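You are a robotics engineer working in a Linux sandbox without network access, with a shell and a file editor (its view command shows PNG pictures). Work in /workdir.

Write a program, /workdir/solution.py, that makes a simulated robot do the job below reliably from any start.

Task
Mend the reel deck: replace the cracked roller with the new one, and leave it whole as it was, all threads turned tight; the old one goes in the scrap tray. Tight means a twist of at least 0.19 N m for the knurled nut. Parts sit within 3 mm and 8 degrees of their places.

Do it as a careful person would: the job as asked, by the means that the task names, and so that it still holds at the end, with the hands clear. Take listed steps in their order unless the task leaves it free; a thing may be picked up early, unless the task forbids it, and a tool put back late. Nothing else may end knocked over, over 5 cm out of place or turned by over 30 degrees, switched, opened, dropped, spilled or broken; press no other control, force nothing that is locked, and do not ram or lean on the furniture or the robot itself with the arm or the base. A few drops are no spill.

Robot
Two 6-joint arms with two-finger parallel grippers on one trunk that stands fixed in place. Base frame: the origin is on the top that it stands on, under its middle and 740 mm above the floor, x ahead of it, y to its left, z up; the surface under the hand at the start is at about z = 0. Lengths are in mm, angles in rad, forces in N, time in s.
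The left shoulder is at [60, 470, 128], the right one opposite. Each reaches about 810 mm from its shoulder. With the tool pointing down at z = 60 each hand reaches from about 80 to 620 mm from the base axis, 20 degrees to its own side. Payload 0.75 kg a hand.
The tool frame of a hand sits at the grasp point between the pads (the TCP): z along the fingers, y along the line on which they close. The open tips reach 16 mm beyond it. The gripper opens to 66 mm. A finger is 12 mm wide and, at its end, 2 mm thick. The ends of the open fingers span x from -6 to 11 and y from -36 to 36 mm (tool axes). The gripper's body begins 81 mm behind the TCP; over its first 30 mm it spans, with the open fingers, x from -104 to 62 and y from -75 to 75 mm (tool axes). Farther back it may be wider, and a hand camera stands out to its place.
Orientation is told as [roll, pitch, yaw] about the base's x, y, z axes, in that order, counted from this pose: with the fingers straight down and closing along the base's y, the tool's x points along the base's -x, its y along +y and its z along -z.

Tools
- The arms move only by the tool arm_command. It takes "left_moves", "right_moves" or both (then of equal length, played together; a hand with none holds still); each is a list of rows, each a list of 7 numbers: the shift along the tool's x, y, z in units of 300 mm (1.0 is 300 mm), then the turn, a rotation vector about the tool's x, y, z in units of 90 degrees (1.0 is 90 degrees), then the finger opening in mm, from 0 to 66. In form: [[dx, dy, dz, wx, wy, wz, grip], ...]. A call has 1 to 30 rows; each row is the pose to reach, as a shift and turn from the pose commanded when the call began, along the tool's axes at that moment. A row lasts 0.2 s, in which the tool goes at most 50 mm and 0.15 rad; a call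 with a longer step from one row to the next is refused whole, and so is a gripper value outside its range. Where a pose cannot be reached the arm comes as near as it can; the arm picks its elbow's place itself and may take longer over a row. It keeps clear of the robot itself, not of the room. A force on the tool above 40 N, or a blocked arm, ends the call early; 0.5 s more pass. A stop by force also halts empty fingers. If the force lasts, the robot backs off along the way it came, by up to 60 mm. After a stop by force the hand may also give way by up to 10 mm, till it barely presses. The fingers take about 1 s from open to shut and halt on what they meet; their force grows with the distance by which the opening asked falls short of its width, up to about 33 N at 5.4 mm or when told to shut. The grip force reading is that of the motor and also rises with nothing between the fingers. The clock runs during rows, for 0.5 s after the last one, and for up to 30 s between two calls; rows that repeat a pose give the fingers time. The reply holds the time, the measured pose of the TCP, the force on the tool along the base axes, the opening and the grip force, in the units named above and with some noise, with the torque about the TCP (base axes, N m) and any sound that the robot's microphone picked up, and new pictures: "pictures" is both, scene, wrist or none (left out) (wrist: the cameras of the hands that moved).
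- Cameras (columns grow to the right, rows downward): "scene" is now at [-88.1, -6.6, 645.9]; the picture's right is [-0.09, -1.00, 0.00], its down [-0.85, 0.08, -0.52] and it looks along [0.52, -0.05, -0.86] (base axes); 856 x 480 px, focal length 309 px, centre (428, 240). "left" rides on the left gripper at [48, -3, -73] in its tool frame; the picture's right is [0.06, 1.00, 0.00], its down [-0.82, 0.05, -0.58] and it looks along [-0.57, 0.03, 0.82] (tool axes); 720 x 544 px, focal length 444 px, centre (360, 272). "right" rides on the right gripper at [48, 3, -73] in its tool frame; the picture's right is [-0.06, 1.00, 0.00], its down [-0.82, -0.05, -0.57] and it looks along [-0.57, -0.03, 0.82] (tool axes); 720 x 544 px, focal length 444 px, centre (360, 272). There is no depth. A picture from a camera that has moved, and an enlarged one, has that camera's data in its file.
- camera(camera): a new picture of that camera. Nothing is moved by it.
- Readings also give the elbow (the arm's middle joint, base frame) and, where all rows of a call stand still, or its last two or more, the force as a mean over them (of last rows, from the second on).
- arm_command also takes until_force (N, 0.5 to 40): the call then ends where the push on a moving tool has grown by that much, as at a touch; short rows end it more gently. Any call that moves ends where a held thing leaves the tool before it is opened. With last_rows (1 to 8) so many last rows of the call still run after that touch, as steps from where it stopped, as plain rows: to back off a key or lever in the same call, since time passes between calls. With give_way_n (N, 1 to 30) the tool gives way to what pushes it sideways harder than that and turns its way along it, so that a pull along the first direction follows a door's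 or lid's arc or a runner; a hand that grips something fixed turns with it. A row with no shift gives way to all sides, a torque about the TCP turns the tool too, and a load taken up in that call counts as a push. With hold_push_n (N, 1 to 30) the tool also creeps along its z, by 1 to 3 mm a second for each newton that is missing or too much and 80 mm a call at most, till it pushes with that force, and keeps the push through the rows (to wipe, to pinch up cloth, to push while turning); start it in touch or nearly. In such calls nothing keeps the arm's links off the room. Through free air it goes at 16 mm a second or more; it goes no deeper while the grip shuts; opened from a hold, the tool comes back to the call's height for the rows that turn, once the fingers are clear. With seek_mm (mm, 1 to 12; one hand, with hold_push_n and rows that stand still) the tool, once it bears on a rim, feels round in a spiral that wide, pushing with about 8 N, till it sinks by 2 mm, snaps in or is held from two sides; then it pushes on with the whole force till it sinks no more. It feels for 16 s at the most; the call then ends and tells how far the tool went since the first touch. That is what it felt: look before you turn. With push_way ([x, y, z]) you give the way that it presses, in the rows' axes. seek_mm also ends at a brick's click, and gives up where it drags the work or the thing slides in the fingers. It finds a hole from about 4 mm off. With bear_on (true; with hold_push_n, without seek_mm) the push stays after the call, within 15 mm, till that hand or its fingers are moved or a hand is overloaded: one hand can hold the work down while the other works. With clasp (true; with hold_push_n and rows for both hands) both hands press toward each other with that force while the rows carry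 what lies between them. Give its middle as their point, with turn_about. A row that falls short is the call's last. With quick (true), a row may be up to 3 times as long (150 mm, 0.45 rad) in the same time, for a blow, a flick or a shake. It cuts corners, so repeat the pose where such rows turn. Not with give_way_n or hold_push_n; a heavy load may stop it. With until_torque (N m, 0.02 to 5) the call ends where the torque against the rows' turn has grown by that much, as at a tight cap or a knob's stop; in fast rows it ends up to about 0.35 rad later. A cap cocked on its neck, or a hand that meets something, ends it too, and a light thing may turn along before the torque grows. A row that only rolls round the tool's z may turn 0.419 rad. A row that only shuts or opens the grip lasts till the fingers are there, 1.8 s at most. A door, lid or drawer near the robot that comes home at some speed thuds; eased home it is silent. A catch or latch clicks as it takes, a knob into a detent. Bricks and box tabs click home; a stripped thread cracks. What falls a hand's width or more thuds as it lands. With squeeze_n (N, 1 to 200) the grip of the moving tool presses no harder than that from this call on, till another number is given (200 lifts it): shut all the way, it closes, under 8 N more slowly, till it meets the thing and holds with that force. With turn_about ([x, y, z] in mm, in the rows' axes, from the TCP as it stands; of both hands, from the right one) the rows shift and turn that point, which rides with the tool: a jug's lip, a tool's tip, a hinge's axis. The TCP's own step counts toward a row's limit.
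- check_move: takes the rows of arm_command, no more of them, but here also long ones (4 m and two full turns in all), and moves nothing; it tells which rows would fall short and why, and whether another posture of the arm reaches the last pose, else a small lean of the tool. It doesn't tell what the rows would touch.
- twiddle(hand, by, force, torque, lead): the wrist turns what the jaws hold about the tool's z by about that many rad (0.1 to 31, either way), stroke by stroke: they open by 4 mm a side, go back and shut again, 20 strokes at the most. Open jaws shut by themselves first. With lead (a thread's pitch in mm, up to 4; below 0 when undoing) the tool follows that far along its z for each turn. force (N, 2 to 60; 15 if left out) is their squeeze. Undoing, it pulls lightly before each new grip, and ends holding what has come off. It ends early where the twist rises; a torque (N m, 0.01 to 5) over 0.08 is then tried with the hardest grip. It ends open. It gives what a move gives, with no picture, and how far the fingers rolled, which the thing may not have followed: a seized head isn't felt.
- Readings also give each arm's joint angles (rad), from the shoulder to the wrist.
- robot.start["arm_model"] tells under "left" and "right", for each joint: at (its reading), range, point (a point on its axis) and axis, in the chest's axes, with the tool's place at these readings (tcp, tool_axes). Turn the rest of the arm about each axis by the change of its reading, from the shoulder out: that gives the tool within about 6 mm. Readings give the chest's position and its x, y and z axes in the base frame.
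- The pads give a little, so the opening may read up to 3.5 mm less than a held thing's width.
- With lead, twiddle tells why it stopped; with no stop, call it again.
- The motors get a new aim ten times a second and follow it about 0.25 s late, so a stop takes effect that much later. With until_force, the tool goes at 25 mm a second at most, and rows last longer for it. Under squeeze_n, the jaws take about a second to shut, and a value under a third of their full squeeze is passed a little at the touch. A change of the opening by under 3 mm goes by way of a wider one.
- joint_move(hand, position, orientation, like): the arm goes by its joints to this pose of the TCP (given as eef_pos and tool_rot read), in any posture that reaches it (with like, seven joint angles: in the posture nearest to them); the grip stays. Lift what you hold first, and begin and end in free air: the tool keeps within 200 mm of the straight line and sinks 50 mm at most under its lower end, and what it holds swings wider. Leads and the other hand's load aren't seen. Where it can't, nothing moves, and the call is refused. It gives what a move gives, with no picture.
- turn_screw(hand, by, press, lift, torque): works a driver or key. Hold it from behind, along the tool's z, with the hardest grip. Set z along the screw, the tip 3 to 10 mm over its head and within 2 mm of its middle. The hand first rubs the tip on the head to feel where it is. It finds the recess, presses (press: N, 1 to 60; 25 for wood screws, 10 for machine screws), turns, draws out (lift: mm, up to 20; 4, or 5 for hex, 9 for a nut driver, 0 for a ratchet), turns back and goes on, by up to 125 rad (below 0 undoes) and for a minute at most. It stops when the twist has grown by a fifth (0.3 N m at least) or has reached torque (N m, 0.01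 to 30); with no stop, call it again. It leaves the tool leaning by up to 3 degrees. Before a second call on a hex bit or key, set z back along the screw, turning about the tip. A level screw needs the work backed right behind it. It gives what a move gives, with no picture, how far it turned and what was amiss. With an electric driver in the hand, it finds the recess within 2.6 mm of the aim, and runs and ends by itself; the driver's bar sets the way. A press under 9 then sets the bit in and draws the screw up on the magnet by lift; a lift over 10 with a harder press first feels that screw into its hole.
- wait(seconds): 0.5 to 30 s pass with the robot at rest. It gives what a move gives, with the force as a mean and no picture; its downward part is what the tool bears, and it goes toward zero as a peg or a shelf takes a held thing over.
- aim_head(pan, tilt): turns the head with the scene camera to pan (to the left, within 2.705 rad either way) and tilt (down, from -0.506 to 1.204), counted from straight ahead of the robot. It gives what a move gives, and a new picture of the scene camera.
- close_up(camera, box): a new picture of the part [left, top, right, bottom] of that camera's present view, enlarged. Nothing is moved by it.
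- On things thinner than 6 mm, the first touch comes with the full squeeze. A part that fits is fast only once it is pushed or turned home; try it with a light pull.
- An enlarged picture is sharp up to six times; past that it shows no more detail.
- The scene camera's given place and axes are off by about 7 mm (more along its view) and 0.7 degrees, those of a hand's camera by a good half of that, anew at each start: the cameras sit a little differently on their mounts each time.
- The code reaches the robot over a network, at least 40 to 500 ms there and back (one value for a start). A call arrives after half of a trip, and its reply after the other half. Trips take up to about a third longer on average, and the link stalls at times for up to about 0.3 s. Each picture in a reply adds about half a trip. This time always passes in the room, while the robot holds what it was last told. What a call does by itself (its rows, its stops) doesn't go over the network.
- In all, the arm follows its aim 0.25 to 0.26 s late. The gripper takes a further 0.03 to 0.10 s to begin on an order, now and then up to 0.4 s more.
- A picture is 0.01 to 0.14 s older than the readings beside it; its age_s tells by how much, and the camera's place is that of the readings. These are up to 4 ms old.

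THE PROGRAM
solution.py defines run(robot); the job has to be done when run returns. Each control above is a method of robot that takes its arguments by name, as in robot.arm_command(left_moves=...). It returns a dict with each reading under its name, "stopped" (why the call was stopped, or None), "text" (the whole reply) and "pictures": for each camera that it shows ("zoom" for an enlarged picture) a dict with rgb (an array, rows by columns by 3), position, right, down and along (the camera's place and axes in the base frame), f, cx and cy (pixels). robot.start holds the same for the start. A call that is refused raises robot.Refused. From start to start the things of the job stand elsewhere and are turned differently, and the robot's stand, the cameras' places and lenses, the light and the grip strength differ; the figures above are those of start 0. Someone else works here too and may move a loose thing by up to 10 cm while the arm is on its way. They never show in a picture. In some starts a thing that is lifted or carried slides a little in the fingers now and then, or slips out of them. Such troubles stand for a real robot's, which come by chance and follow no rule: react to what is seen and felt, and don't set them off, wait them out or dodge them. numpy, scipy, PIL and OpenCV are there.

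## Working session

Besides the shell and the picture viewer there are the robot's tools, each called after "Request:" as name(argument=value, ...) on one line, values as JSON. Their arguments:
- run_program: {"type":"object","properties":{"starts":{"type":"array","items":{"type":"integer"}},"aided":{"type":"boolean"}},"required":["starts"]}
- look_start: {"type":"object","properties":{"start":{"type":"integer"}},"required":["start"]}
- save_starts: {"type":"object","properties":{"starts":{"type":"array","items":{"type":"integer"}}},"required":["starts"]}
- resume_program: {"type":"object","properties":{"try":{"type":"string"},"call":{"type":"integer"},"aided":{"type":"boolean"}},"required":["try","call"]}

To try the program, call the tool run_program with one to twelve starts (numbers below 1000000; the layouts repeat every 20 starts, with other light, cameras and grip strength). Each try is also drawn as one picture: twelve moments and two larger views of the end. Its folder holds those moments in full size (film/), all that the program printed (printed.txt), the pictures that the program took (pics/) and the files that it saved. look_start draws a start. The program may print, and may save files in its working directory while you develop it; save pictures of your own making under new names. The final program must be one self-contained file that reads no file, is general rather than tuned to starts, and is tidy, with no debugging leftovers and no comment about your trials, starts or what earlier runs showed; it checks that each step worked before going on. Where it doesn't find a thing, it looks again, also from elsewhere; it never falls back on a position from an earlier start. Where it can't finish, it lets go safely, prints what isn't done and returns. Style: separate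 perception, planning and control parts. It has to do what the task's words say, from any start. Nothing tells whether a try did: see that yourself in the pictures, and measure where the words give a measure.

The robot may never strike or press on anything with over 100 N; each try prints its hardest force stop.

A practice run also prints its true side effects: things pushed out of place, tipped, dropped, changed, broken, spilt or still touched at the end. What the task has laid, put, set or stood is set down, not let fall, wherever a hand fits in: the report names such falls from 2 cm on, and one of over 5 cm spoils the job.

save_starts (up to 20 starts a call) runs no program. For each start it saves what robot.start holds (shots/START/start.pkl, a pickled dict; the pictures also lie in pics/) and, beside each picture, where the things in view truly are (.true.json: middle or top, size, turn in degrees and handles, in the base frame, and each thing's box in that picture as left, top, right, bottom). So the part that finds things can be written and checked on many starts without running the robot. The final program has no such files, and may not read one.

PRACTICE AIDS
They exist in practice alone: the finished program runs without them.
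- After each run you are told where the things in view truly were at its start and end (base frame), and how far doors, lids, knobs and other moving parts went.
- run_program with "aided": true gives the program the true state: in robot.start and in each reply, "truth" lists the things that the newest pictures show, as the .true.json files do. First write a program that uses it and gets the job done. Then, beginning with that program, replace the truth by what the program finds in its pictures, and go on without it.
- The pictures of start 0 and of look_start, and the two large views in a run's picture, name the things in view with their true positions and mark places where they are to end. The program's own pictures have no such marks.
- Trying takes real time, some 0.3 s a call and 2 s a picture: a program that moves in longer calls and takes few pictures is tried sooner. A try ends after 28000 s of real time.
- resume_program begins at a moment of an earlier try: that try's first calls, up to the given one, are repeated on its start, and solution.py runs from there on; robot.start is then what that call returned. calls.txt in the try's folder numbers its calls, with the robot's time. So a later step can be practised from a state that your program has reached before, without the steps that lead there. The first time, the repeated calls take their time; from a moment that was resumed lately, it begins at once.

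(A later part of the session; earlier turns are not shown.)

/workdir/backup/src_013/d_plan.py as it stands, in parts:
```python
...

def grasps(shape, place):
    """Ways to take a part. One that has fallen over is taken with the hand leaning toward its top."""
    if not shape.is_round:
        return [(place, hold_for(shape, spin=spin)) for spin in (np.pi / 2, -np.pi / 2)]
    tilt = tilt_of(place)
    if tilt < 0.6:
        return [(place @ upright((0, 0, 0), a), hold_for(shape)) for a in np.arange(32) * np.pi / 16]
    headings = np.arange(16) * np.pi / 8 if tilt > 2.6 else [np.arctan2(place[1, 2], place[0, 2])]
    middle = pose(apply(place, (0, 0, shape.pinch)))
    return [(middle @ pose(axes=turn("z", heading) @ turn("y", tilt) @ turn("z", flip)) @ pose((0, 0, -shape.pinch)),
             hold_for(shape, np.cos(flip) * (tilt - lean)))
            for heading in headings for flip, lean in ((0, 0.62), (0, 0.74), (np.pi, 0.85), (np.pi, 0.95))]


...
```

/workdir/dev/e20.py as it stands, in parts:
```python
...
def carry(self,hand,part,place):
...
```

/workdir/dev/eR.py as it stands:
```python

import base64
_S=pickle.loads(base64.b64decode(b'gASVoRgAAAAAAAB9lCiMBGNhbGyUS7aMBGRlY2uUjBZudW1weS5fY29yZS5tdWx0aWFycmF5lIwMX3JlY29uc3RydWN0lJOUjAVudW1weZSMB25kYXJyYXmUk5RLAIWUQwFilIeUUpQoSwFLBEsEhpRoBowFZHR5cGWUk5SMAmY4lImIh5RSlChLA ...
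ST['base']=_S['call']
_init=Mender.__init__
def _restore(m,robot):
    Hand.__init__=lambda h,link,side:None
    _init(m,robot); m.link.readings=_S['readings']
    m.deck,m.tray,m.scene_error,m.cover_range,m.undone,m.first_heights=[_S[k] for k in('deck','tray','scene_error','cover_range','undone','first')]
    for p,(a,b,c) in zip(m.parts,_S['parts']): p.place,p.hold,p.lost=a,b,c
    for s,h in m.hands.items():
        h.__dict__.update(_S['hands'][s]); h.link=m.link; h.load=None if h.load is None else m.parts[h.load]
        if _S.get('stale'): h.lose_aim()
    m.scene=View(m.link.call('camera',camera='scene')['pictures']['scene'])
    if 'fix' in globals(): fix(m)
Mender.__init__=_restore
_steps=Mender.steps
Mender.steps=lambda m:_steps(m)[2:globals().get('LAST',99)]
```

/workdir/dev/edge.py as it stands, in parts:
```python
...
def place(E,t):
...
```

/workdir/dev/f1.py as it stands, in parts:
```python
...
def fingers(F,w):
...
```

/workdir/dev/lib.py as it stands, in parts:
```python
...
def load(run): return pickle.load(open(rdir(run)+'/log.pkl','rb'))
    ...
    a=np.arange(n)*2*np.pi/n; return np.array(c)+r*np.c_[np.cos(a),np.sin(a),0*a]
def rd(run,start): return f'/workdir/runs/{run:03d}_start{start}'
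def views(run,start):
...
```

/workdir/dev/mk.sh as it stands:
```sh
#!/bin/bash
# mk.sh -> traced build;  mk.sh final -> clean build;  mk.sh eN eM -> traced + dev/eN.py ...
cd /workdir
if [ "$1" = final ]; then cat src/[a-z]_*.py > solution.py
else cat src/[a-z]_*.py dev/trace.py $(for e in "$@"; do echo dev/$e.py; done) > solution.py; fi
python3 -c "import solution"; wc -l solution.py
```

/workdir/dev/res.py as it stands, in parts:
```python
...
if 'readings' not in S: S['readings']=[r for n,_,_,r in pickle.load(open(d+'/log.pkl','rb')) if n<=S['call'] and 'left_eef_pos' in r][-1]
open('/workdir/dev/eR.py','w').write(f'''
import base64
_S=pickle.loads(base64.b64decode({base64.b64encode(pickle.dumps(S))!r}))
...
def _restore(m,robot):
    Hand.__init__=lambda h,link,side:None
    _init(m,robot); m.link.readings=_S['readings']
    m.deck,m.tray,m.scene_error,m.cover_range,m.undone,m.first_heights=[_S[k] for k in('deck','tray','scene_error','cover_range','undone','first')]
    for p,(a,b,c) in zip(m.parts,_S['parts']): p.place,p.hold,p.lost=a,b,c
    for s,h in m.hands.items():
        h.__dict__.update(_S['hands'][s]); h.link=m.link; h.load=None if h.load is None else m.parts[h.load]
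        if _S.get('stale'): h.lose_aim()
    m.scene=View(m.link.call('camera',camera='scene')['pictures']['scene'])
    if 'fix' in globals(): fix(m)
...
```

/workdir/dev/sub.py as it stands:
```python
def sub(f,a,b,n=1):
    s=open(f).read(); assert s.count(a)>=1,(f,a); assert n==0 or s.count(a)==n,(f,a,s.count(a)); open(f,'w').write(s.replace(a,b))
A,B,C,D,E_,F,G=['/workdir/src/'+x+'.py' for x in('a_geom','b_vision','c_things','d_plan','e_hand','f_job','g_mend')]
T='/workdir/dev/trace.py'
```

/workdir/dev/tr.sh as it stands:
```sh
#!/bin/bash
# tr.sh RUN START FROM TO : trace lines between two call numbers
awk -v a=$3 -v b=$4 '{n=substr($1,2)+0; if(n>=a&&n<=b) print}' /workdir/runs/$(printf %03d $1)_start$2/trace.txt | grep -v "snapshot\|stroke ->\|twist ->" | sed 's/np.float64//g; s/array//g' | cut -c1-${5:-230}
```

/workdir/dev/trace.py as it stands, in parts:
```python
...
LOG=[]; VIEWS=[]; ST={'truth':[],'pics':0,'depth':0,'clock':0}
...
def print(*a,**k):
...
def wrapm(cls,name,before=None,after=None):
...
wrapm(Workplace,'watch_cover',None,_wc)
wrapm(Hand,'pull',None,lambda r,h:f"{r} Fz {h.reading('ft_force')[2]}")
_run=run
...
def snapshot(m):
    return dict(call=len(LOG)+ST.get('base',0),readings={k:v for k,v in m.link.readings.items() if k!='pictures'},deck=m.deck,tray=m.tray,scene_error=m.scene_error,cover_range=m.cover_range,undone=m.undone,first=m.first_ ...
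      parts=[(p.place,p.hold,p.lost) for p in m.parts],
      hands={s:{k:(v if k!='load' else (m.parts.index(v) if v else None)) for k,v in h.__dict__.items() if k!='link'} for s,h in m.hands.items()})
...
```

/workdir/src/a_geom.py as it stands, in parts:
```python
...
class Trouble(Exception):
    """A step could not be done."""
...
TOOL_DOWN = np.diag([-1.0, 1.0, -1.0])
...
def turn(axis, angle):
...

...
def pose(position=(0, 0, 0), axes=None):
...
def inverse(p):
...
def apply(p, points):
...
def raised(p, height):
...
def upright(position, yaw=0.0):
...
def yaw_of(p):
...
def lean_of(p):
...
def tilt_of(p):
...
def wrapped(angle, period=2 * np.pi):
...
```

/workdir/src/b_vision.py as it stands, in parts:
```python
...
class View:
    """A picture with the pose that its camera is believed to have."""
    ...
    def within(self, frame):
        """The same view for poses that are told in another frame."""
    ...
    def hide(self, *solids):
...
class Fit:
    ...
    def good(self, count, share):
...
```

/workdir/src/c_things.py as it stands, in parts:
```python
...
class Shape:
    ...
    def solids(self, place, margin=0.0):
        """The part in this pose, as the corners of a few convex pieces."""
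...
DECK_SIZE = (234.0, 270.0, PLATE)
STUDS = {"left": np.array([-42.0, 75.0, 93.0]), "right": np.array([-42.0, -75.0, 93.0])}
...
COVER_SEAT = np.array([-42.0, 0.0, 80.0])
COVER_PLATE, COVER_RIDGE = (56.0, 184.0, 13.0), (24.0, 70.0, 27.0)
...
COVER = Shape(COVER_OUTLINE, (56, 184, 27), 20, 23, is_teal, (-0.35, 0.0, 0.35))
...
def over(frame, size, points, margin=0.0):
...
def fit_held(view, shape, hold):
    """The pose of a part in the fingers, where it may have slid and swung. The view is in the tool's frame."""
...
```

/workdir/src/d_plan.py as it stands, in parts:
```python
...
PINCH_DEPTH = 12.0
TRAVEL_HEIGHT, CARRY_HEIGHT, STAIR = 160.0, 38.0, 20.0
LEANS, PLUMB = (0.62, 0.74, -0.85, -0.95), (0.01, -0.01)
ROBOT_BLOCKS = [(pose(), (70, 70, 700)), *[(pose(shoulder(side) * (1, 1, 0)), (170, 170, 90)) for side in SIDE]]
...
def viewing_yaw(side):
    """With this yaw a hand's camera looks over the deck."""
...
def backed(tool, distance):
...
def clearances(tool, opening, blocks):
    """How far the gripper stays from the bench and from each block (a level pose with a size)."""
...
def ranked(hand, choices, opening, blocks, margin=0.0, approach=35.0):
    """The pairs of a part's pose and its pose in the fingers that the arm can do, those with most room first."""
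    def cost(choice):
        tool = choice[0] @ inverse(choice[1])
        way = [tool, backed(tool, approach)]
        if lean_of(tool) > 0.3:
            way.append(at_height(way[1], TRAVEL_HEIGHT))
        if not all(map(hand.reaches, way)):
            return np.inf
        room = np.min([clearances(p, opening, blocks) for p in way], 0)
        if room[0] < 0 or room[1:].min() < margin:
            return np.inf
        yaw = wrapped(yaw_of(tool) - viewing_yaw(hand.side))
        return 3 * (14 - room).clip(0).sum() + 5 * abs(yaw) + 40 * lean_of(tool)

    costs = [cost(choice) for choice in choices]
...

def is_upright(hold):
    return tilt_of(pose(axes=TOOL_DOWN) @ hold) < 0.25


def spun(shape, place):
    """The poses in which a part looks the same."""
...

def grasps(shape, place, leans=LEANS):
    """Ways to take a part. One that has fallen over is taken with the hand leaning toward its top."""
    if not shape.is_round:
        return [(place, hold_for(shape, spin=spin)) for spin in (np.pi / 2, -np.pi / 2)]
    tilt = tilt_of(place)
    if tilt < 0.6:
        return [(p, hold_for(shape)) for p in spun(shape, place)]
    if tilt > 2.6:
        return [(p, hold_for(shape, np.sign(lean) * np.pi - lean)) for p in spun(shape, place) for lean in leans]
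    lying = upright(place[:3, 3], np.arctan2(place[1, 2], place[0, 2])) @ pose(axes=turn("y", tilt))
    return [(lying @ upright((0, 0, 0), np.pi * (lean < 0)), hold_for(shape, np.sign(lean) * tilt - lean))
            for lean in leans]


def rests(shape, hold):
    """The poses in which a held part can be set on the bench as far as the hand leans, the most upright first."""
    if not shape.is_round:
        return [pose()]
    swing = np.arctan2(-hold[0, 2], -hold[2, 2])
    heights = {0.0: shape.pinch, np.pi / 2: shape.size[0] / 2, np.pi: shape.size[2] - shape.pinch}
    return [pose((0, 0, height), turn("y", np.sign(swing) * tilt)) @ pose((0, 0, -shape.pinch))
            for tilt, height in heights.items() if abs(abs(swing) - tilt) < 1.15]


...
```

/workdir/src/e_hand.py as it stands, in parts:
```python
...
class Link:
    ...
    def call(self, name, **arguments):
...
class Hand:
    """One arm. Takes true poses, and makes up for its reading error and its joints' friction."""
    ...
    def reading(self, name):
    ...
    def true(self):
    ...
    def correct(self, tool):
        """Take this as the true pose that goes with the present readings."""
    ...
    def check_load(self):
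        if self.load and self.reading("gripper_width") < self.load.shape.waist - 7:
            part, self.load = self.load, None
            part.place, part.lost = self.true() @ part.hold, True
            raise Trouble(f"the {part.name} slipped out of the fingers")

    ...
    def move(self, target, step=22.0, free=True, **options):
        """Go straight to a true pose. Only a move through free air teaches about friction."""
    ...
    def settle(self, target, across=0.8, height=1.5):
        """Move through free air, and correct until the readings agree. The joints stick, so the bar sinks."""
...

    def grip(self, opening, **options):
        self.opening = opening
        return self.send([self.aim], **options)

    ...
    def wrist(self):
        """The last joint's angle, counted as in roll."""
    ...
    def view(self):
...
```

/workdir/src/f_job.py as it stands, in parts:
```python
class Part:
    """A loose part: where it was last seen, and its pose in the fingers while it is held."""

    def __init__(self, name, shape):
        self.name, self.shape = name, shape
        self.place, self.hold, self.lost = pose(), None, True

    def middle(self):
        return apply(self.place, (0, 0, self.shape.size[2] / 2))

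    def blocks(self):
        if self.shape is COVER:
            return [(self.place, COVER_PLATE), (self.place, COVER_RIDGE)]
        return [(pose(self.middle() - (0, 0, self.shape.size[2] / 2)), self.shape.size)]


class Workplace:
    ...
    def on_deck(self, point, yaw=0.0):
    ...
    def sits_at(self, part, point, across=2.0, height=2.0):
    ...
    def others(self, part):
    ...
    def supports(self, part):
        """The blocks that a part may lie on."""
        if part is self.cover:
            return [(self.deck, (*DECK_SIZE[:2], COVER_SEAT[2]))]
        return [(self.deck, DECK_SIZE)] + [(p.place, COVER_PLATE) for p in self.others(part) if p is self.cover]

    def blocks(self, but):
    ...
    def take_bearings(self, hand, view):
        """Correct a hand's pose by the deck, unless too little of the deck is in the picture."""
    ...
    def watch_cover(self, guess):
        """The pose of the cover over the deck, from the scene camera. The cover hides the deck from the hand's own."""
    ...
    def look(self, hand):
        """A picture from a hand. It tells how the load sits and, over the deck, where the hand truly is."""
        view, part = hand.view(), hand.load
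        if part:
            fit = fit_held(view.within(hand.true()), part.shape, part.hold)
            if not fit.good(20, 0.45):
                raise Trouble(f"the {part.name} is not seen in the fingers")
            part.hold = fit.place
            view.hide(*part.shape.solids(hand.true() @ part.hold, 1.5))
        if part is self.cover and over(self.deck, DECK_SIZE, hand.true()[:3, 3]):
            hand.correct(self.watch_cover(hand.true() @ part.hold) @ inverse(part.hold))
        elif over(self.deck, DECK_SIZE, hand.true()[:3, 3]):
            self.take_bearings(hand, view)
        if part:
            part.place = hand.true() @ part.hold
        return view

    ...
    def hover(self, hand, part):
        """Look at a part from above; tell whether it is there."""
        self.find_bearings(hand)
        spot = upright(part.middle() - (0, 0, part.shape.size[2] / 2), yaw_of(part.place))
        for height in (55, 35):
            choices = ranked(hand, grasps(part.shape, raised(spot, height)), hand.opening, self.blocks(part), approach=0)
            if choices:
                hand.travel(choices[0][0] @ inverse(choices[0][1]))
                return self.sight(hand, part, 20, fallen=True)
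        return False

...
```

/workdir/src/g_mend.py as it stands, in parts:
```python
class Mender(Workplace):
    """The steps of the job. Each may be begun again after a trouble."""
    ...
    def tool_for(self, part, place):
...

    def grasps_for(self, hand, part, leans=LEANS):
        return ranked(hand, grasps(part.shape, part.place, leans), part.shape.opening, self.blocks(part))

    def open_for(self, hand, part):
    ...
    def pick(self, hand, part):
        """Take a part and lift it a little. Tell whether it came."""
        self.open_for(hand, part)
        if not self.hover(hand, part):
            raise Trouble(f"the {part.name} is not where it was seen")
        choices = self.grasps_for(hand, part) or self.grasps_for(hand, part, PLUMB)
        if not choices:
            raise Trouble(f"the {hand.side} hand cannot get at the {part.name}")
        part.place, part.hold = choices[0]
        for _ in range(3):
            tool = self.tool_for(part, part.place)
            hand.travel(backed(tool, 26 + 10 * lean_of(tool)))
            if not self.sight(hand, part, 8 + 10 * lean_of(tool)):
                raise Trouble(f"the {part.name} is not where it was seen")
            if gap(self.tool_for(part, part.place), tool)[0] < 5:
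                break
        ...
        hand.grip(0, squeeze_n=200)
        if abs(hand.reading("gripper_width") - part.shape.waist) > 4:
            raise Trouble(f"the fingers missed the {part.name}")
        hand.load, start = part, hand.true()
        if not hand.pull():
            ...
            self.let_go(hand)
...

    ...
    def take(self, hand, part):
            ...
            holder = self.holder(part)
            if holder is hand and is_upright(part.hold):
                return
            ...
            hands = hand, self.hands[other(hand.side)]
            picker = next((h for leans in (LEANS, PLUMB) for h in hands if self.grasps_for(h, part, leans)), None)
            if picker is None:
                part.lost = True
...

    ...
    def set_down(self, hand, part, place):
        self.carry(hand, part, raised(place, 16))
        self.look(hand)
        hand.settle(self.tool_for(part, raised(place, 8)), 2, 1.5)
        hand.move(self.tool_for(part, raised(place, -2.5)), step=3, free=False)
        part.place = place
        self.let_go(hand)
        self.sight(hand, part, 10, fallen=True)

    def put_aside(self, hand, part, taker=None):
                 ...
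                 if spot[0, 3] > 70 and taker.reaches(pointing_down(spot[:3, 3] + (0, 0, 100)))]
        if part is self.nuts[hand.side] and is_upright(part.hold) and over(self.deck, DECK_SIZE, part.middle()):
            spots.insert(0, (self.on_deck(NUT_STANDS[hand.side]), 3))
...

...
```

```bash
cd /workdir && cat > dev/p1.py <<'EOF'
exec(open('/workdir/dev/sub.py').read())
sub(D,'LEANS, PLUMB = (0.62, 0.74, -0.85, -0.95), (0.01, -0.01)','LEANS = (0.62, 0.74, -0.85, -0.95)')
sub(D,'''        yaw = wrapped(yaw_of(tool) - viewing_yaw(hand.side))
        return 3 * (14 - room).clip(0).sum() + 5 * abs(yaw) + 40 * lean_of(tool)
''','''        yaw, axis = wrapped(yaw_of(tool) - viewing_yaw(hand.side)), choice[1][:3, 2]
        askew = abs(axis[1]) * np.hypot(axis[0], axis[2])
        return 3 * (14 - room).clip(0).sum() + 5 * abs(yaw) + 40 * lean_of(tool) + 70 * askew
''')
sub(D,'''def is_upright(hold):
    return tilt_of(pose(axes=TOOL_DOWN) @ hold) < 0.25


''','')
sub(D,'def grasps(shape, place, leans=LEANS):','def grasps(shape, place):')
sub(D,'for p in spun(shape, place) for lean in leans]','for p in spun(shape, place) for lean in LEANS]')
sub(D,'''            for lean in leans]

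''','''            for lean in LEANS]


def rough_grasps(shape, place):
    """Ways to get a part out of a tight spot. The hand may lean, and close on any two sides of a round part."""
    if shape.is_round:
        pinches, sideways = [(0, 0, shape.pinch)], [0]
        yaws = np.arctan2(place[1, 2], place[0, 2]) + np.arange(16) * np.pi / 8
    else:
        pinches, sideways = [(0, along, shape.pinch + 2) for along in (0, 20, -20)], [0, 0.2, -0.2, 0.4, -0.4]
        yaws = yaw_of(place) + np.array([0.5, -0.5]) * np.pi
    tools = [pose(apply(place, pinch), turn("z", yaw) @ turn("x", aside) @ turn("y", lean) @ TOOL_DOWN)
             for pinch, yaw, aside, lean in itertools.product(pinches, yaws, sideways, np.arange(-3, 4) * 0.2)]
    return [(place, inverse(backed(tool, PINCH_DEPTH - 12 * abs(tool[2, 1]))) @ place) for tool in tools]

''')
sub(D,'''    swing = np.arctan2(-hold[0, 2], -hold[2, 2])
''','''    wrist = -hold[2, :3]
    swing, spin = np.arctan2(np.hypot(*wrist[:2]), wrist[2]), np.pi - np.arctan2(wrist[1], wrist[0])
''')
sub(D,'''turn("y", np.sign(swing) * tilt)) @ pose((0, 0, -shape.pinch))
            for tilt, height in heights.items() if abs(abs(swing) - tilt) < 1.15]''','''turn("y", tilt) @ turn("z", spin)) @ pose((0, 0, -shape.pinch))
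            for tilt, height in heights.items() if abs(swing - tilt) < 1.15]''')
sub(E_,'''self.reading("gripper_width") < self.load.shape.waist - 7:''','''self.reading("gripper_width") < 10:''')
sub(E_,'''    def grip(self, opening''','''    def sink(self, depth):
        """Go down in small steps until the load rests on something, then ease off."""
        start, heights = self.true(), []
        for down in np.arange(2.0, depth, 2.0):
            self.move(raised(start, -down), free=False)
            heights.append(self.true()[2, 3])
            if len(heights) > 4 and heights[-4] - heights[-1] < 2.5:
                break
        self.move(raised(self.true(), 1.5), free=False)

    def grip(self, opening''')
sub(F,'''    """A loose part: where it was last seen, and its pose in the fingers while it is held."""
''','''    """A loose part: where it was last seen and, while it is held, its exact or rough pose in the fingers."""
''')
sub(F,'''        self.place, self.hold, self.lost = pose(), None, True
''','''        self.place, self.lost = pose(), True
        self.hold, self.exact = None, False
''')
sub(F,'''    def blocks(self):
        if self.shape is COVER:''','''    def is_held_well(self):
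        return self.exact and tilt_of(pose(axes=TOOL_DOWN) @ self.hold) < 0.25

    def blocks(self):
        if self.shape is COVER:''')
sub(F,'''        return [(self.deck, DECK_SIZE)] + [(p.place, COVER_PLATE) for p in self.others(part) if p is self.cover]
''','''        blocks = [(self.deck, DECK_SIZE)]
        if self.cover in self.others(part):
            blocks.append((self.cover.place, COVER_PLATE))
        if not self.sits_at(self.cover, COVER_SEAT):
            blocks += [(self.on_deck(stud * (1, 1, 0)), (30, 30, stud[2])) for stud in STUDS.values()]
        return blocks
''')
sub(F,'''        if part:
            fit = fit_held(view.within(hand.true()), part.shape, part.hold)
            if not fit.good(20, 0.45):
                raise Trouble(f"the {part.name} is not seen in the fingers")
            part.hold = fit.place
            view.hide(*part.shape.solids(hand.true() @ part.hold, 1.5))
        if part is self.cover and over(self.deck, DECK_SIZE, hand.true()[:3, 3]):
            hand.correct(self.watch_cover(hand.true() @ part.hold) @ inverse(part.hold))
        elif over(self.deck, DECK_SIZE, hand.true()[:3, 3]):
            self.take_bearings(hand, view)
''','''        if part and part.exact:
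            fit = fit_held(view.within(hand.true()), part.shape, part.hold)
            part.exact = fit.good(20, 0.45)
            if not part.exact:
                raise Trouble(f"the {part.name} is not seen well in the fingers")
            part.hold = fit.place
        if part:
            view.hide(*part.shape.solids(hand.true() @ part.hold, 1.5))
        if over(self.deck, DECK_SIZE, hand.true()[:3, 3]):
            if part is not self.cover:
                self.take_bearings(hand, view)
            elif part.exact:
                hand.correct(self.watch_cover(hand.true() @ part.hold) @ inverse(part.hold))
''')
sub(F,'''        for height in (55, 35):
            choices = ranked(hand, grasps(part.shape, raised(spot, height)), hand.opening, self.blocks(part), approach=0)
''','''        for ways, height in itertools.product((grasps, rough_grasps), (55, 80, 35)):
            choices = ranked(hand, ways(part.shape, raised(spot, height)), hand.opening, self.blocks(part), 8, 0)
''')
sub(G,'''    def grasps_for(self, hand, part, leans=LEANS):
        return ranked(hand, grasps(part.shape, part.place, leans), part.shape.opening, self.blocks(part))
''','''    def grasps_for(self, hand, part, ways):
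        return ranked(hand, ways(part.shape, part.place), part.shape.opening, self.blocks(part))
''')
sub(G,'''        choices = self.grasps_for(hand, part) or self.grasps_for(hand, part, PLUMB)
''','''        choices = self.grasps_for(hand, part, grasps)
        part.exact = bool(choices)
        choices = choices or self.grasps_for(hand, part, rough_grasps)
''')
sub(G,'''        if abs(hand.reading("gripper_width") - part.shape.waist) > 4:
            raise Trouble(f"the fingers missed the {part.name}")
        hand.load, start''','''        if abs(hand.reading("gripper_width") - part.shape.waist) > (4 if part.exact else 15):
            part.lost = True
            raise Trouble(f"the fingers missed the {part.name}")
        hand.load, start''')
sub(G,'if holder is hand and is_upright(part.hold):','if holder is hand and part.is_held_well():')
sub(G,'''            picker = next((h for leans in (LEANS, PLUMB) for h in hands if self.grasps_for(h, part, leans)), None)
''','''            picker = next((h for ways in (grasps, rough_grasps) for h in hands if self.grasps_for(h, part, ways)), None)
''')
sub(G,'''        self.carry(hand, part, raised(place, 16))
        self.look(hand)
        hand.settle(self.tool_for(part, raised(place, 8)), 2, 1.5)
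        hand.move(self.tool_for(part, raised(place, -2.5)), step=3, free=False)
        part.place = place
''','''        """Set a held part down. Where its height is in doubt, this is done by touch."""
        plumb = part.exact and lean_of(self.tool_for(part, place)) < 0.3
        self.carry(hand, part, raised(place, 16 if plumb else 28))
        self.look(hand)
        if plumb:
            hand.settle(self.tool_for(part, raised(place, 8)), 2, 1.5)
            hand.move(self.tool_for(part, raised(place, -2.5)), step=3, free=False)
        else:
            hand.sink(54)
        part.place = place if plumb else hand.true() @ part.hold
''')
sub(G,'and is_upright(part.hold) and over','and part.is_held_well() and over')
sub(T,"parts=[(p.place,p.hold,p.lost) for p in m.parts],","parts=[(p.place,p.hold,p.lost) for p in m.parts],exact=[p.exact for p in m.parts],")
sub(T,"wrapm(Hand,'pull',","wrapm(Hand,'sink',lambda h,d:f'z {h.true()[2,3]:.1f} lean {lean_of(h.true()):.2f}',lambda r,h,d:f\"z {h.true()[2,3]:.1f} {[(l[3][h.side+'_eef_pos'][2],l[3][h.side+'_ft_force'][2]) for l in LOG[-8:]]}\")\nwrapm(Hand,'pull',")
sub('/workdir/dev/res.py',"    for s,h in m.hands.items():","    for p,e in zip(m.parts,_S.get('exact',[True]*5)): p.exact=e\n    for s,h in m.hands.items():")
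EOF
python3 dev/p1.py && dev/mk.sh && grep -n "is_upright\|PLUMB" src/*.py; for s in 20 21 23 24 25 31; do echo == $s; grep "snapshot\|##" runs/018_start$s/trace.txt | grep -A1 -m2 "slipped" | cut -c1-120; done
```

```text
1792 solution.py
== 20
[297 t529] ## the new roller slipped out of the fingers; trying again
[299 t533] snapshot 7 trouble call 299
== 21
[295 t466] ## the new roller slipped out of the fingers; trying again
[297 t470] snapshot 8 trouble call 297
== 23
[226 t358] ## the cover slipped out of the fingers; trying again
[228 t362] snapshot 4 trouble call 228
== 24
[232 t381] ## the cracked roller slipped out of the fingers; trying again
[234 t384] snapshot 6 trouble call 234
== 25
[203 t328] ## the cover slipped out of the fingers; trying again
[205 t331] snapshot 4 trouble call 205
== 31
[214 t346] ## the cracked roller slipped out of the fingers; trying again
[216 t351] snapshot 6 trouble call 216
--
[354 t540] ## the right nut slipped out of the fingers; trying again
[356 t543] snapshot 10 trouble call 356
```

```bash
cd /workdir && cat > dev/y2.py <<'EOF'
exec(open('/workdir/dev/lib.py').read())
import time
def offline(run,start,k):
    S=pickle.load(open(rd(run,start)+'/snaps.pkl','rb'))[k-1]
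    Hand.__init__=lambda h,link,side:None
    class R: start=S['readings']
    m=Mender(R)
    m.deck,m.tray,m.scene_error,m.cover_range,m.undone,m.first_heights=[S[k] for k in('deck','tray','scene_error','cover_range','undone','first')]
    for p,(a,b,c) in zip(m.parts,S['parts']): p.place,p.hold,p.lost=a,b,c
    for s,h in m.hands.items():
        h.__dict__.update(S['hands'][s]); h.link=m.link; h.load=None if h.load is None else m.parts[h.load]
    return m
def tell(m,h,part,c):
    tool=c[0]@inverse(c[1]); room=clearances(tool,part.shape.opening,m.blocks(part))
    return f"{h.side} yaw {yaw_of(tool):.2f} lean {lean_of(tool):.2f} side {tool[2,1]:.2f} axis {c[1][:3,2]} room {room[0]:.1f} {np.sort(room[1:])[:2]}"
if __name__=='__main__':
  for s,k,name in ((20,9,'new'),(23,6,'cover'),(25,6,'cover'),(31,12,'nut')):
    m=offline(18,s,k); part=m.nuts['right'] if name=='nut' else getattr(m,name)
    print(s,part.name,apply(inverse(m.deck),part.place[:3,3]),part.place[:3,3],'axis',part.place[:3,2],yaw_of(part.place))
    for h in m.hands.values():
        for ways in (grasps,rough_grasps):
            t=time.time(); c=m.grasps_for(h,part,ways)
            print('  ',h.side,ways.__name__,len(c),f'{time.time()-t:.1f}s',tell(m,h,part,c[0]) if c else '')
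        spot=upright(part.middle()-(0,0,part.shape.size[2]/2),yaw_of(part.place))
        for ways,height in itertools.product((grasps,rough_grasps),(55,80,35)):
            c=ranked(h,ways(part.shape,raised(spot,height)),part.shape.opening,m.blocks(part),8,0)
            if c: print('     hover',ways.__name__,height,tell(m,h,part,c[0])); break
EOF
python3 dev/y2.py; grep "sight\|candid" runs/018_start25/trace.txt | sed -n 22,34p | cut -c1-200
```

```text
20 new roller [ -10.46 -152.89   -0.36] [ 365.7  -190.87   -0.36] axis [-0.   -0.03  1.  ] -2.600453113858047
   right grasps 0 0.1s 
   right rough_grasps 9 0.5s right yaw 1.54 lean 0.40 side -0.00 axis [-0.36 -0.   -0.93] room 3.2 [12.29 35.51]
     hover grasps 55 right yaw 1.52 lean 0.00 side 0.00 axis [ 0.  0. -1.] room 60.6 [11.82 31.34]
   left grasps 0 0.0s 
   left rough_grasps 0 0.0s 
23 cover [-144.89   69.83    1.93] [227.47  91.05   1.93] axis [-0.01 -0.01  1.  ] -0.009601459547159541
   right grasps 0 0.0s 
   right rough_grasps 5 0.4s right yaw 1.56 lean 0.40 side -0.39 axis [ 0.01 -0.38 -0.93] room 7.8 [ 3.66 15.07]
     hover rough_grasps 55 right yaw 1.56 lean 0.00 side 0.00 axis [ 0.  0. -1.] room 74.9 [14.55 20.92]
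   left grasps 0 0.0s 
   left rough_grasps 10 0.8s left yaw -1.58 lean 0.40 side 0.39 axis [-0.01  0.38 -0.93] room 7.8 [ 3.66 15.07]
     hover grasps 55 left yaw -1.58 lean 0.00 side 0.00 axis [ 0.  0. -1.] room 72.9 [12.73 20.06]
25 cover [-260.62   54.94   -0.08] [58.39 75.14 -0.08] axis [-0.05  0.    1.  ] -0.059666050996316
   right grasps 0 0.0s 
   right rough_grasps 0 0.5s 
   left grasps 0 0.0s 
   left rough_grasps 32 0.7s left yaw 1.51 lean 0.28 side 0.20 axis [ 0.19  0.25 -0.95] room 10.9 [19.22 54.69]
     hover rough_grasps 55 left yaw -1.63 lean 0.60 side 0.00 axis [-0.56  0.   -0.83] room 69.6 [28.38 91.31]
31 right nut [  9.62 -70.55  70.95] [ 328.01 -155.78   70.95] axis [ 0.1  -0.99 -0.07] -1.4649994351020421
   right grasps 0 0.0s 
   right rough_grasps 23 0.5s right yaw 0.10 lean 0.20 side 0.00 axis [-0.01 -1.    0.06] room 65.3 [2.72 9.78]
     hover grasps 55 right yaw 0.69 lean 0.00 side 0.00 axis [ 0.  0. -1.] room 123.7 [30.1  36.49]
   left grasps 0 0.0s 
   left rough_grasps 0 0.0s 
     hover rough_grasps 55 left yaw -1.18 lean 0.60 side 0.00 axis [-0.56  0.   -0.83] room 120.4 [26.29 31.69]
[245 t410]   candidates -> [array([ 57., 124., 5.])]
[249 t417]   candidates -> [array([ 57., 124., 5.])]
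[255 t424]   candidates -> [array([ 57., 124., 5.])]
[261 t435]   candidates -> [array([ 57., 124., 5.])]
[265 t442]   candidates -> [array([ 57., 124., 5.])]
[269 t448]   candidates -> [array([ 57., 124., 5.])]
[275 t459]   candidates -> [array([ 57., 124., 5.])]
[279 t466]   candidates -> [array([ 57., 124., 5.])]
[283 t471]   candidates -> [array([ 57., 124., 5.])]
[289 t482]   candidates -> [array([ 57., 124., 5.])]
[293 t489]   candidates -> [array([ 57., 124., 5.])]
[297 t495]   candidates -> [array([ 57., 124., 5.])]
[302 t505]   candidates -> [array([ 57., 124., 5.])]
```

```bash
cd /workdir && cat > dev/resm.py <<'EOF'
# resm.py RUN:START:SNAP:STEP:LAST ... -> dev/eR.py (several resume states in one build, told apart by the hands' readings)
import sys,pickle,base64
A=[]
for a in sys.argv[1:]:
    run,start,k,step,last=map(int,a.split(':')); d=f'/workdir/runs/{run:03d}_start{start}'
    S=pickle.load(open(d+'/snaps.pkl','rb'))[k-1]; S['steps']=(step,last+1); A.append(S)
    print(f'{run:03d}_start{start}','call',S['call'])
open('/workdir/dev/eR.py','w').write(f'''
import base64
_A=pickle.loads(base64.b64decode({base64.b64encode(pickle.dumps(A))!r}))
_init=Mender.__init__
def _restore(m,robot):
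    global _S
    _S=min(_A,key=lambda S:sum(np.linalg.norm(np.subtract(S['readings'][k],robot.start[k])) for k in('left_eef_pos','right_eef_pos','clock') if k in robot.start))
    ST['base']=_S['call']
    Hand.__init__=lambda h,link,side:None
    _init(m,robot); m.link.readings=_S['readings']
    m.deck,m.tray,m.scene_error,m.cover_range,m.undone,m.first_heights=[_S[k] for k in('deck','tray','scene_error','cover_range','undone','first')]
    for p,(a,b,c) in zip(m.parts,_S['parts']): p.place,p.hold,p.lost=a,b,c
    for p,e in zip(m.parts,_S.get('exact',[True]*5)): p.exact=e
    for s,h in m.hands.items():
        h.__dict__.update(_S['hands'][s]); h.link=m.link; h.load=None if h.load is None else m.parts[h.load]
    m.scene=View(m.link.call('camera',camera='scene')['pictures']['scene'])
    if 'fix' in globals(): fix(m)
Mender.__init__=_restore
_steps=Mender.steps
Mender.steps=lambda m:_steps(m)[slice(*_S['steps'])]
''')
EOF
grep "snapshot" runs/018_start31/trace.txt | sed -n 6,11p; grep "snapshot" runs/018_start21/trace.txt | sed -n 6,9p;  python3 dev/resm.py 18:20:7:6:6 18:21:8:6:6 18:23:4:3:3 18:24:6:5:5 18:25:4:3:3 18:31:10:8:8 && dev/mk.sh eR
```

```text
[216 t351] snapshot 6 trouble call 216
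[259 t419] snapshot 7 scrap_roller call 259
[304 t473] snapshot 8 fit_roller call 304
[338 t516] snapshot 9 fit_cover call 338
[356 t543] snapshot 10 trouble call 356
[365 t559] snapshot 11 trouble call 365
[259 t409] snapshot 6 scrap_roller call 259
[267 t426] snapshot 7 trouble call 267
[297 t470] snapshot 8 trouble call 297
[335 t534] snapshot 9 trouble call 335
018_start20 call 299
018_start21 call 297
018_start23 call 228
018_start24 call 234
018_start25 call 205
018_start31 call 356
1812 solution.py
```

Request:
resume_program(try="018_start20", call=299, aided=true)

```text
start 20: the program ran to its end; ended at 810 s after 152 calls; force stops 0; side effects: none; picture: runs/019_start20/film.png
truly, at the start (base frame, mm): new roller middle [395.0, -323.0, 20.0], turned -61.0 degrees; head cover middle [328.0, -30.0, 94.0], turned -90.0 degrees; knurled nut middle [328.0, 45.0, 104.0], turned -90.0 degrees; knurled nut middle [328.0, -105.0, 104.0], turned -90.0 degrees; scrap tray inside top [321.0, 264.0, 4.0], turned -70.0 degrees; portable reel deck middle [370.0, -30.0, 52.0], turned -90.0 degrees; scrap tray middle [321.0, 264.0, 15.0], turned -70.0 degrees; spares board middle [370.0, -383.0, 6.0], turned -96.0 degrees; reel deck leaflet middle [655.0, -11.0, 133.0], turned -91.0 degrees
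truly, at the end (base frame, mm): new roller middle [328.0, -55.0, 75.0], turned 93.0 degrees; head cover middle [136.0, -97.0, 14.0], turned -90.0 degrees; knurled nut middle [377.0, 38.0, 74.0], turned -20.0 degrees; knurled nut middle [378.0, -98.0, 74.0], turned -93.0 degrees; cracked roller middle [325.0, 269.0, 13.0], turned -57.0 degrees; scrap tray inside top [322.0, 263.0, 4.0], turned -70.0 degrees; portable reel deck middle [370.0, -30.0, 52.0], turned -90.0 degrees; scrap tray middle [322.0, 263.0, 15.0], turned -70.0 degrees; reel deck leaflet middle [655.0, -11.0, 133.0], turned -91.0 degrees; spares board middle [370.0, -383.0, 6.0], turned -96.0 degrees
```

Request:
resume_program(try="018_start21", call=297, aided=true)

```text
start 21: the program ran to its end; ended at 641 s after 116 calls; force stops 0; side effects: none; picture: runs/020_start21/film.png
truly, at the start (base frame, mm): new roller middle [362.0, -173.0, 20.0], turned -120.0 degrees; head cover middle [328.0, 20.0, 94.0], turned -90.0 degrees; knurled nut middle [328.0, 95.0, 104.0], turned -90.0 degrees; knurled nut middle [328.0, -55.0, 104.0], turned -90.0 degrees; scrap tray inside top [405.0, 362.0, 4.0], turned -100.0 degrees; portable reel deck middle [370.0, 20.0, 52.0], turned -90.0 degrees; scrap tray middle [405.0, 362.0, 15.0], turned -100.0 degrees; spares board middle [359.0, -292.0, 6.0], turned -82.0 degrees; reel deck leaflet middle [645.0, 98.0, 133.0], turned -88.0 degrees
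truly, at the end (base frame, mm): new roller middle [328.0, -5.0, 75.0], turned -114.0 degrees; head cover middle [147.0, 150.0, 14.0], turned -87.0 degrees; knurled nut middle [378.0, 88.0, 74.0], turned 159.0 degrees; knurled nut middle [378.0, -48.0, 74.0], turned 85.0 degrees; cracked roller middle [412.0, 363.0, 13.0], turned -77.0 degrees; scrap tray inside top [405.0, 362.0, 4.0], turned -100.0 degrees; portable reel deck middle [370.0, 20.0, 52.0], turned -90.0 degrees; scrap tray middle [405.0, 362.0, 15.0], turned -100.0 degrees; spares board middle [359.0, -292.0, 6.0], turned -82.0 degrees; reel deck leaflet middle [645.0, 98.0, 133.0], turned -88.0 degrees
```

Request:
resume_program(try="018_start23", call=228, aided=true)

```text
start 23: the program ran to its end; ended at 405 s after 26 calls; force stops 1, the hardest at 41 N; side effects: none; picture: runs/021_start23/film.png
truly, at the start (base frame, mm): new roller middle [231.0, -276.0, 20.0], turned -26.0 degrees; head cover middle [328.0, 20.0, 94.0], turned -90.0 degrees; knurled nut middle [328.0, 95.0, 104.0], turned -90.0 degrees; knurled nut middle [328.0, -55.0, 104.0], turned -90.0 degrees; scrap tray inside top [437.0, 302.0, 4.0], turned -76.0 degrees; portable reel deck middle [370.0, 20.0, 52.0], turned -90.0 degrees; spares board middle [328.0, -284.0, 6.0], turned -86.0 degrees; scrap tray middle [437.0, 302.0, 15.0], turned -76.0 degrees; reel deck leaflet middle [662.0, -12.0, 133.0], turned -95.0 degrees
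truly, at the end (base frame, mm): new roller middle [231.0, -276.0, 20.0], turned -26.0 degrees; head cover middle [226.0, 88.0, 14.0], turned -89.0 degrees; knurled nut middle [379.0, -49.0, 74.0], turned 91.0 degrees; cracked roller middle [328.0, -5.0, 75.0], turned -90.0 degrees; portable reel deck middle [370.0, 20.0, 52.0], turned -90.0 degrees; spares board middle [328.0, -284.0, 6.0], turned -86.0 degrees; scrap tray middle [437.0, 302.0, 15.0], turned -76.0 degrees; film viewer cord middle [214.0, -702.0, 134.0]; reel deck leaflet middle [662.0, -12.0, 133.0], turned -95.0 degrees
truly, parts that move: film viewer take-up reel turns from 0 (shut) to 360 (open) degrees: 0 at the start, 0 to 0 on the way, 0 at the end
24 the left hand met something on its way; trying again
```

```bash
cd /workdir && dev/tr.sh 19 20 0 2000 250 | head -70; dev/tr.sh 20 21 0 2000 290 | grep "sink\|##\|sight\|set_down"; dev/tr.sh 21 23 0 2000 250
```

```text
[300 t0] take right new roller
[300 t0]  search new roller
[307 t538]   candidates -> [([459., -42., 63.]), ([345., 10., 63.]), ([430., 32., 63.]), ([ 432., -101., 63.])]
[313 t553]    look pic7 tcp [ 79.7 -2.35 137.88] Fz -0.4 deck 64/94 d[-0.17 0.56 -0.73] 0.52deg
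[313 t553]   sight -> False 21/104 24/90 new roller at [82.52 -3.7 62.6 ] tilt 0.0 | T [359.0, -183.0, 9.0] err [ 93.5 149.3 62.6] yaw -56.0 tilt 0
[323 t573]    look pic8 tcp [-31.47 48.18 137.35] Fz 3.6 deck 98/102 d[-0.72 -0.3 -1.03] 0.90deg
[323 t573]   sight -> False 17/103 15/63 new roller at [-30.81 48.26 62.6 ] tilt 0.0 | T [359.0, -183.0, 9.0] err [-19.8 201.3 62.6] yaw -56.0 tilt 0
[332 t584]   candidates -> [([345., 10., 63.]), ([459., -42., 63.]), ([ 432., -101., 63.]), ([430., 32., 63.])]
[338 t600]    look pic14 tcp [-30.42 48.39 138.58] Fz -2.0 deck 99/103 d[0.15 0.01 0.22] 0.16deg
[338 t600]   sight -> False 17/103 20/90 new roller at [-30.81 48.24 62.6 ] tilt 0.0 | T [359.0, -183.0, 9.0] err [-19.8 201.2 62.6] yaw -56.0 tilt 0
[347 t619]    look pic15 tcp [ 80.12 -3.3 138.07] Fz -6.3 deck 64/92 d[-0.08 0.36 -0.01] 0.13deg
[347 t619]   sight -> False 24/105 18/90 new roller at [82.52 -3.73 62.6 ] tilt 0.0 | T [359.0, -183.0, 9.0] err [ 93.5 149.3 62.6] yaw -56.0 tilt 0
[360 t635]   candidates -> [([ 238., -528., 5.]), ([233., 540., 5.]), ([345., 10., 63.]), ([459., -42., 63.]), ([ 432., -101., 63.]), ([429., 32., 63.])]
[364 t654]    look pic23 tcp [-137.63 -489.41 81.07] Fz 4.7
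[364 t654]   sight -> False 9/101 43/90 new roller at [-137.8 -490.2 5. ] tilt 0.0 | T [359.0, -183.0, 9.0] err [-126.8 -337.2 5. ] yaw -56.0 tilt 0
[369 t669]    look pic24 tcp [-143.39 578.53 82.48] Fz 6.6
[369 t669]   sight -> False 10/102 37/65 new roller at [-143.44 577.53 5. ] tilt 0.0 | T [359.0, -183.0, 9.0] err [-132.4 730.5 5. ] yaw -56.0 tilt 0
[376 t680]   candidates -> [([ 366., -193., 5.]), ([ 365., -193., 5.]), ([462., -48., 63.])]
[379 t689]    look pic29 tcp [ -9.1 -154.84 82.07] Fz 4.7
[379 t689]   sight -> True 95/104 95/104 new roller at [ -10.35 -152.5 -0.88] tilt 1.4 | T [359.0, -183.0, 9.0] err [ 0.6 0.3 -0.9] yaw -56.0 tilt 0
[379 t689]  pick right new roller
[382 t694]    look pic30 tcp [ -10.1 -153.24 75.37] Fz 2.2
[382 t694]   sight -> True 90/103 90/103 new roller at [ -10.46 -152.58 -1.06] tilt 1.5 | T [359.0, -183.0, 9.0] err [ 0.5 0.2 -1.1] yaw -56.0 tilt 0
[384 t700]    look pic31 tcp [ -13.29 -168.85 47.67] Fz -3.7
[384 t700]   sight -> True 77/106 new roller at [ -8.34 -154.09 -0.31] tilt 1.6 | T [359.0, -183.0, 9.0] err [ 2.7 -0.8 -0.3] yaw -56.0 tilt 0
[391 t710]   pull -> True Fz -7.9
[393 t713]   look pic32 tcp [ -11.3 -158.65 59.77] Fz -7.4 held None [ 3.66 0. 21.31] [-21. -0.] w28.7 new roller at [ -10.69 -154.9 38.49] tilt 1.6 | T [357.0, -185.0, 48.0] err [ 2.4 0.3 -0.5] yaw -57.0 tilt 0
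[393 t713]  put_aside right new roller
[394 t713]   set_down new roller [ 220. -120. 0.] yaw 0.10
[394 t713]    carry right new roller
[399 t727]    look pic34 tcp [-160.84 -84.42 47.47] Fz 5.3 held None [ 3.66 0. 21.31] [-21. -0.] w28.7 new roller at [-156.63 -83.62 26.28] tilt 0.3 | T [215.0, -115.0, 37.0] err [-1.6 1.4 -1.7] yaw -127.0 tilt 1
[399 t727]    sink z 47.5 lean 0.37
[416 t749]    sink -> z 19.8 [(27.6, 4.0), (25.0, 4.3), (22.5, 3.5), (21.2, 4.3), (19.5, 4.4), (19.4, 11.3), (19.4, 13.1), (19.6, -5.3)]
[416 t749]    let_go right
[419 t752]     look pic35 tcp [-174.54 -87.53 57.27] Fz -8.0
[419 t752]    sight -> True 87/106 87/106 new roller at [-157.17 -83.26 -2.09] tilt 1.3 | T [215.0, -115.0, 9.0] err [-2.3 1.6 -2.1] yaw -126.0 tilt 0
[419 t752]  pick right new roller
[421 t758]    look pic36 tcp [-157.54 -82.82 74.37] Fz -1.8
[421 t758]   sight -> True 94/103 94/103 new roller at [-155.58 -83.75 -1.43] tilt 1.5 | T [215.0, -115.0, 9.0] err [-0.8 1.2 -1.4] yaw -126.0 tilt 0
[425 t770]    look pic37 tcp [-154.54 -84.22 46.77] Fz 4.7
[425 t770]   sight -> True 73/103 new roller at [-157.34 -83.58 -1.02] tilt 0.4 | T [215.0, -115.0, 9.0] err [-2.4 1.4 -1. ] yaw -126.0 tilt 0
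[430 t778]   pull -> True Fz -8.2
[432 t780]   look pic38 tcp [-158.24 -83.22 59.67] Fz -7.2 held 63/77 [ 1.2 0.03 19.62] [2.7 0.1] w28.7 new roller at [-156.87 -83.31 40.06] tilt 2.2 | T [215.0, -114.0, 48.0] err [-1.5 0.6 1. ] yaw -126.0 tilt 0
[432 t780] insert right new roller
[432 t780]  carry right new roller
[440 t795]  look pic39 tcp [-40.19 -24.13 123.03] Fz -6.4 deck 87/91 d[ 0.38 -0.57 0.56] 0.71deg held 73/77 [ 0.74 -0.02 22.09] [-0.8 -0.1] w28.7 new roller at [-41.78 -24.99 101. ] tilt 3.6 | T [328.0, -55.0, 111.0] err [ 0.7 0.2 -1. ] yaw 93.0 tilt
[442 t797]  look pic40 tcp [-42.35 -25.04 117.6 ] Fz 0.9 deck 77/82 d[-0.07 -0.21 -0.33] 0.17deg held 70/77 [ 0.74 -0. 22.07] [-0.7 -0.4] w28.7 new roller at [-42.8 -25.58 95.53] tilt 0.6 | T [326.0, -56.0, 106.0] err [ 1.3 0.5 -1.5] yaw 93.0 tilt 1
[445 t800]  look pic41 tcp [-42.19 -24.79 111.3 ] Fz 1.9 deck 75/80 d[-0.13 -0.25 -0.09] 0.11deg held 69/77 [ 0.73 0.01 22.08] [-0.8 -0.4] w28.7 new roller at [-42.45 -25.18 89.21] tilt 0.1 | T [327.0, -56.0, 99.0] err [ 0.5 0.8 -0.8] yaw 93.0 tilt 1
[447 t803]  look pic42 tcp [-41.26 -24.48 99.75] Fz 5.9 deck 72/77 d[0.03 0.11 0.04] 0.06deg held 69/77 [ 0.77 0.02 22.03] [-0.8 -0.4] w28.7 new roller at [-41.39 -24.79 77.71] tilt 0.5 | T [328.0, -55.0, 88.0] err [ 0.5 0.2 -1.3] yaw 94.0 tilt 2
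[448 t806]  let_go right
[451 t810]   look pic43 tcp [-41.84 -25.8 122.52] Fz -6.2 deck 100/109 d[0.12 0.18 0.27] 0.07deg
[451 t810]  sight -> True 85/103 new roller at [-41.17 -24.56 64.51] tilt 0.5 | T [328.0, -55.0, 75.0] err [ 0.8 0.4 -1.5] yaw 93.0 tilt 0
[451 t810] ## Done: fit the new roller.
[310 t487]   sight -> False 22/72 22/72 new roller at [82.79 -0.97 62.6 ] tilt 0.0 | T [382.0, -128.0, 15.0] err [ 70.8 147. 56.6] yaw -174.0 tilt 90
[314 t493]   sight -> False 18/102 28/90 new roller at [-30.08 47.67 62.6 ] tilt 0.0 | T [382.0, -128.0, 15.0] err [-42.1 195.7 56.6] yaw -174.0 tilt 90
[331 t519]   sight -> True 24/103 77/90 new roller at [ 10.47 -137.15 15.17] tilt 90.3 | T [382.0, -128.0, 15.0] err [-0.5 1.9 0.1] yaw -174.0 tilt 90
[336 t528]   sight -> True 77/91 77/91 new roller at [ 11.12 -138.58 15.87] tilt 90.8 | T [382.0, -128.0, 15.0] err [0.1 0.5 0.7] yaw -174.0 tilt 90
[340 t538]   sight -> True 78/90 new roller at [ 0.49 -125.36 16.32] tilt 93.2 | T [382.0, -128.0, 15.0] err [-10.1 13.8 0.8] yaw -174.0 tilt 90
[342 t540]   sight -> True 73/90 new roller at [ 1.15 -125.2 15.17] tilt 93.1 | T [382.0, -128.0, 15.0] err [-9.4 13.9 -0.3] yaw -174.0 tilt 90
[349 t549]   set_down new roller [ 128. -120. 0.] yaw 0.58
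[353 t561]    sink z 42.7 lean 0.98
[362 t572]    sink -> z 32.3 [(36.3, 3.8), (34.9, 4.5), (33.7, 5.6), (31.6, 5.2), (29.6, 6.3), (29.5, 14.4), (29.6, 18.6), (30.7, -8.2)]
[365 t575]    sight -> True 70/90 70/90 new roller at [-227.21 -128.54 16.99] tilt 5.3
[369 t586]   sight -> True 67/70 79/82 new roller at [-244.11 -146.35 2.6 ] tilt 0.6
[371 t589]   sight -> True 95/103 new roller at [-242.78 -145.55 1.23] tilt 1.0
[413 t640]  sight -> True 86/103 new roller at [-41.83 -24.92 65.6 ] tilt 0.9 | T [328.0, -5.0, 75.0] err [ 0. 0. -0.4] yaw -114.0 tilt 180
[413 t640] ## Done: fit the new roller.
[229 t0] take left cover
[229 t0]  search cover
[233 t366]   candidates -> [([221., 89., 5.])]
[236 t373]    look pic4 tcp [-151.43 66.01 94.02] Fz 4.8
[236 t373]   sight -> True 82/85 (4.0s) 82/85 (4.0s) cover at [-145.04 69.69 1.69] tilt 0.8 | T [223.0, 88.0, 14.0] err [1.8 1.6 1.2] yaw -91.0 tilt 0
[236 t373]  pick left cover
[239 t380]    look pic5 tcp [-144.42 68.88 88.72] Fz 2.8
[239 t380]   sight -> True 77/86 (4.1s) 77/86 (4.1s) cover at [-144.9 69.57 1.33] tilt 0.9 | T [223.0, 88.0, 14.0] err [1.9 1.5 0.8] yaw -91.0 tilt 0
[241 t388]    look pic6 tcp [-159.78 49.23 57.42] Fz 5.0
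[241 t388]   sight -> True 60/69 cover at [-141.63 73.08 -0.65] tilt 1.9 | T [223.0, 88.0, 14.0] err [ 5. 4.8 -1.2] yaw -91.0 tilt 0
[243 t390]    look pic7 tcp [-157.67 52.22 54.92] Fz 2.7
[243 t390]   sight -> True 58/68 cover at [-141.86 72.79 -0.86] tilt 2.1 | T [223.0, 88.0, 14.0] err [ 4.8 4.5 -1.4] yaw -91.0 tilt 0
[252 t400]   >> arm_command stops so far: 1, the hardest at 41 N
[252 t400]   >> arm_command stopped in row 2 (left hand): the force on the tool passed its limit at 41 N (the readings are from after the stop); the commanded pose is now the measured one
[252 t400] ## the left hand met something on its way; trying again
[253 t401] >> joint_move stops so far: 1, the hardest at 41 N
[254 t405] >> arm_command stops so far: 1, the hardest at 41 N
[254 t405] ## Done: take off the cover.
```

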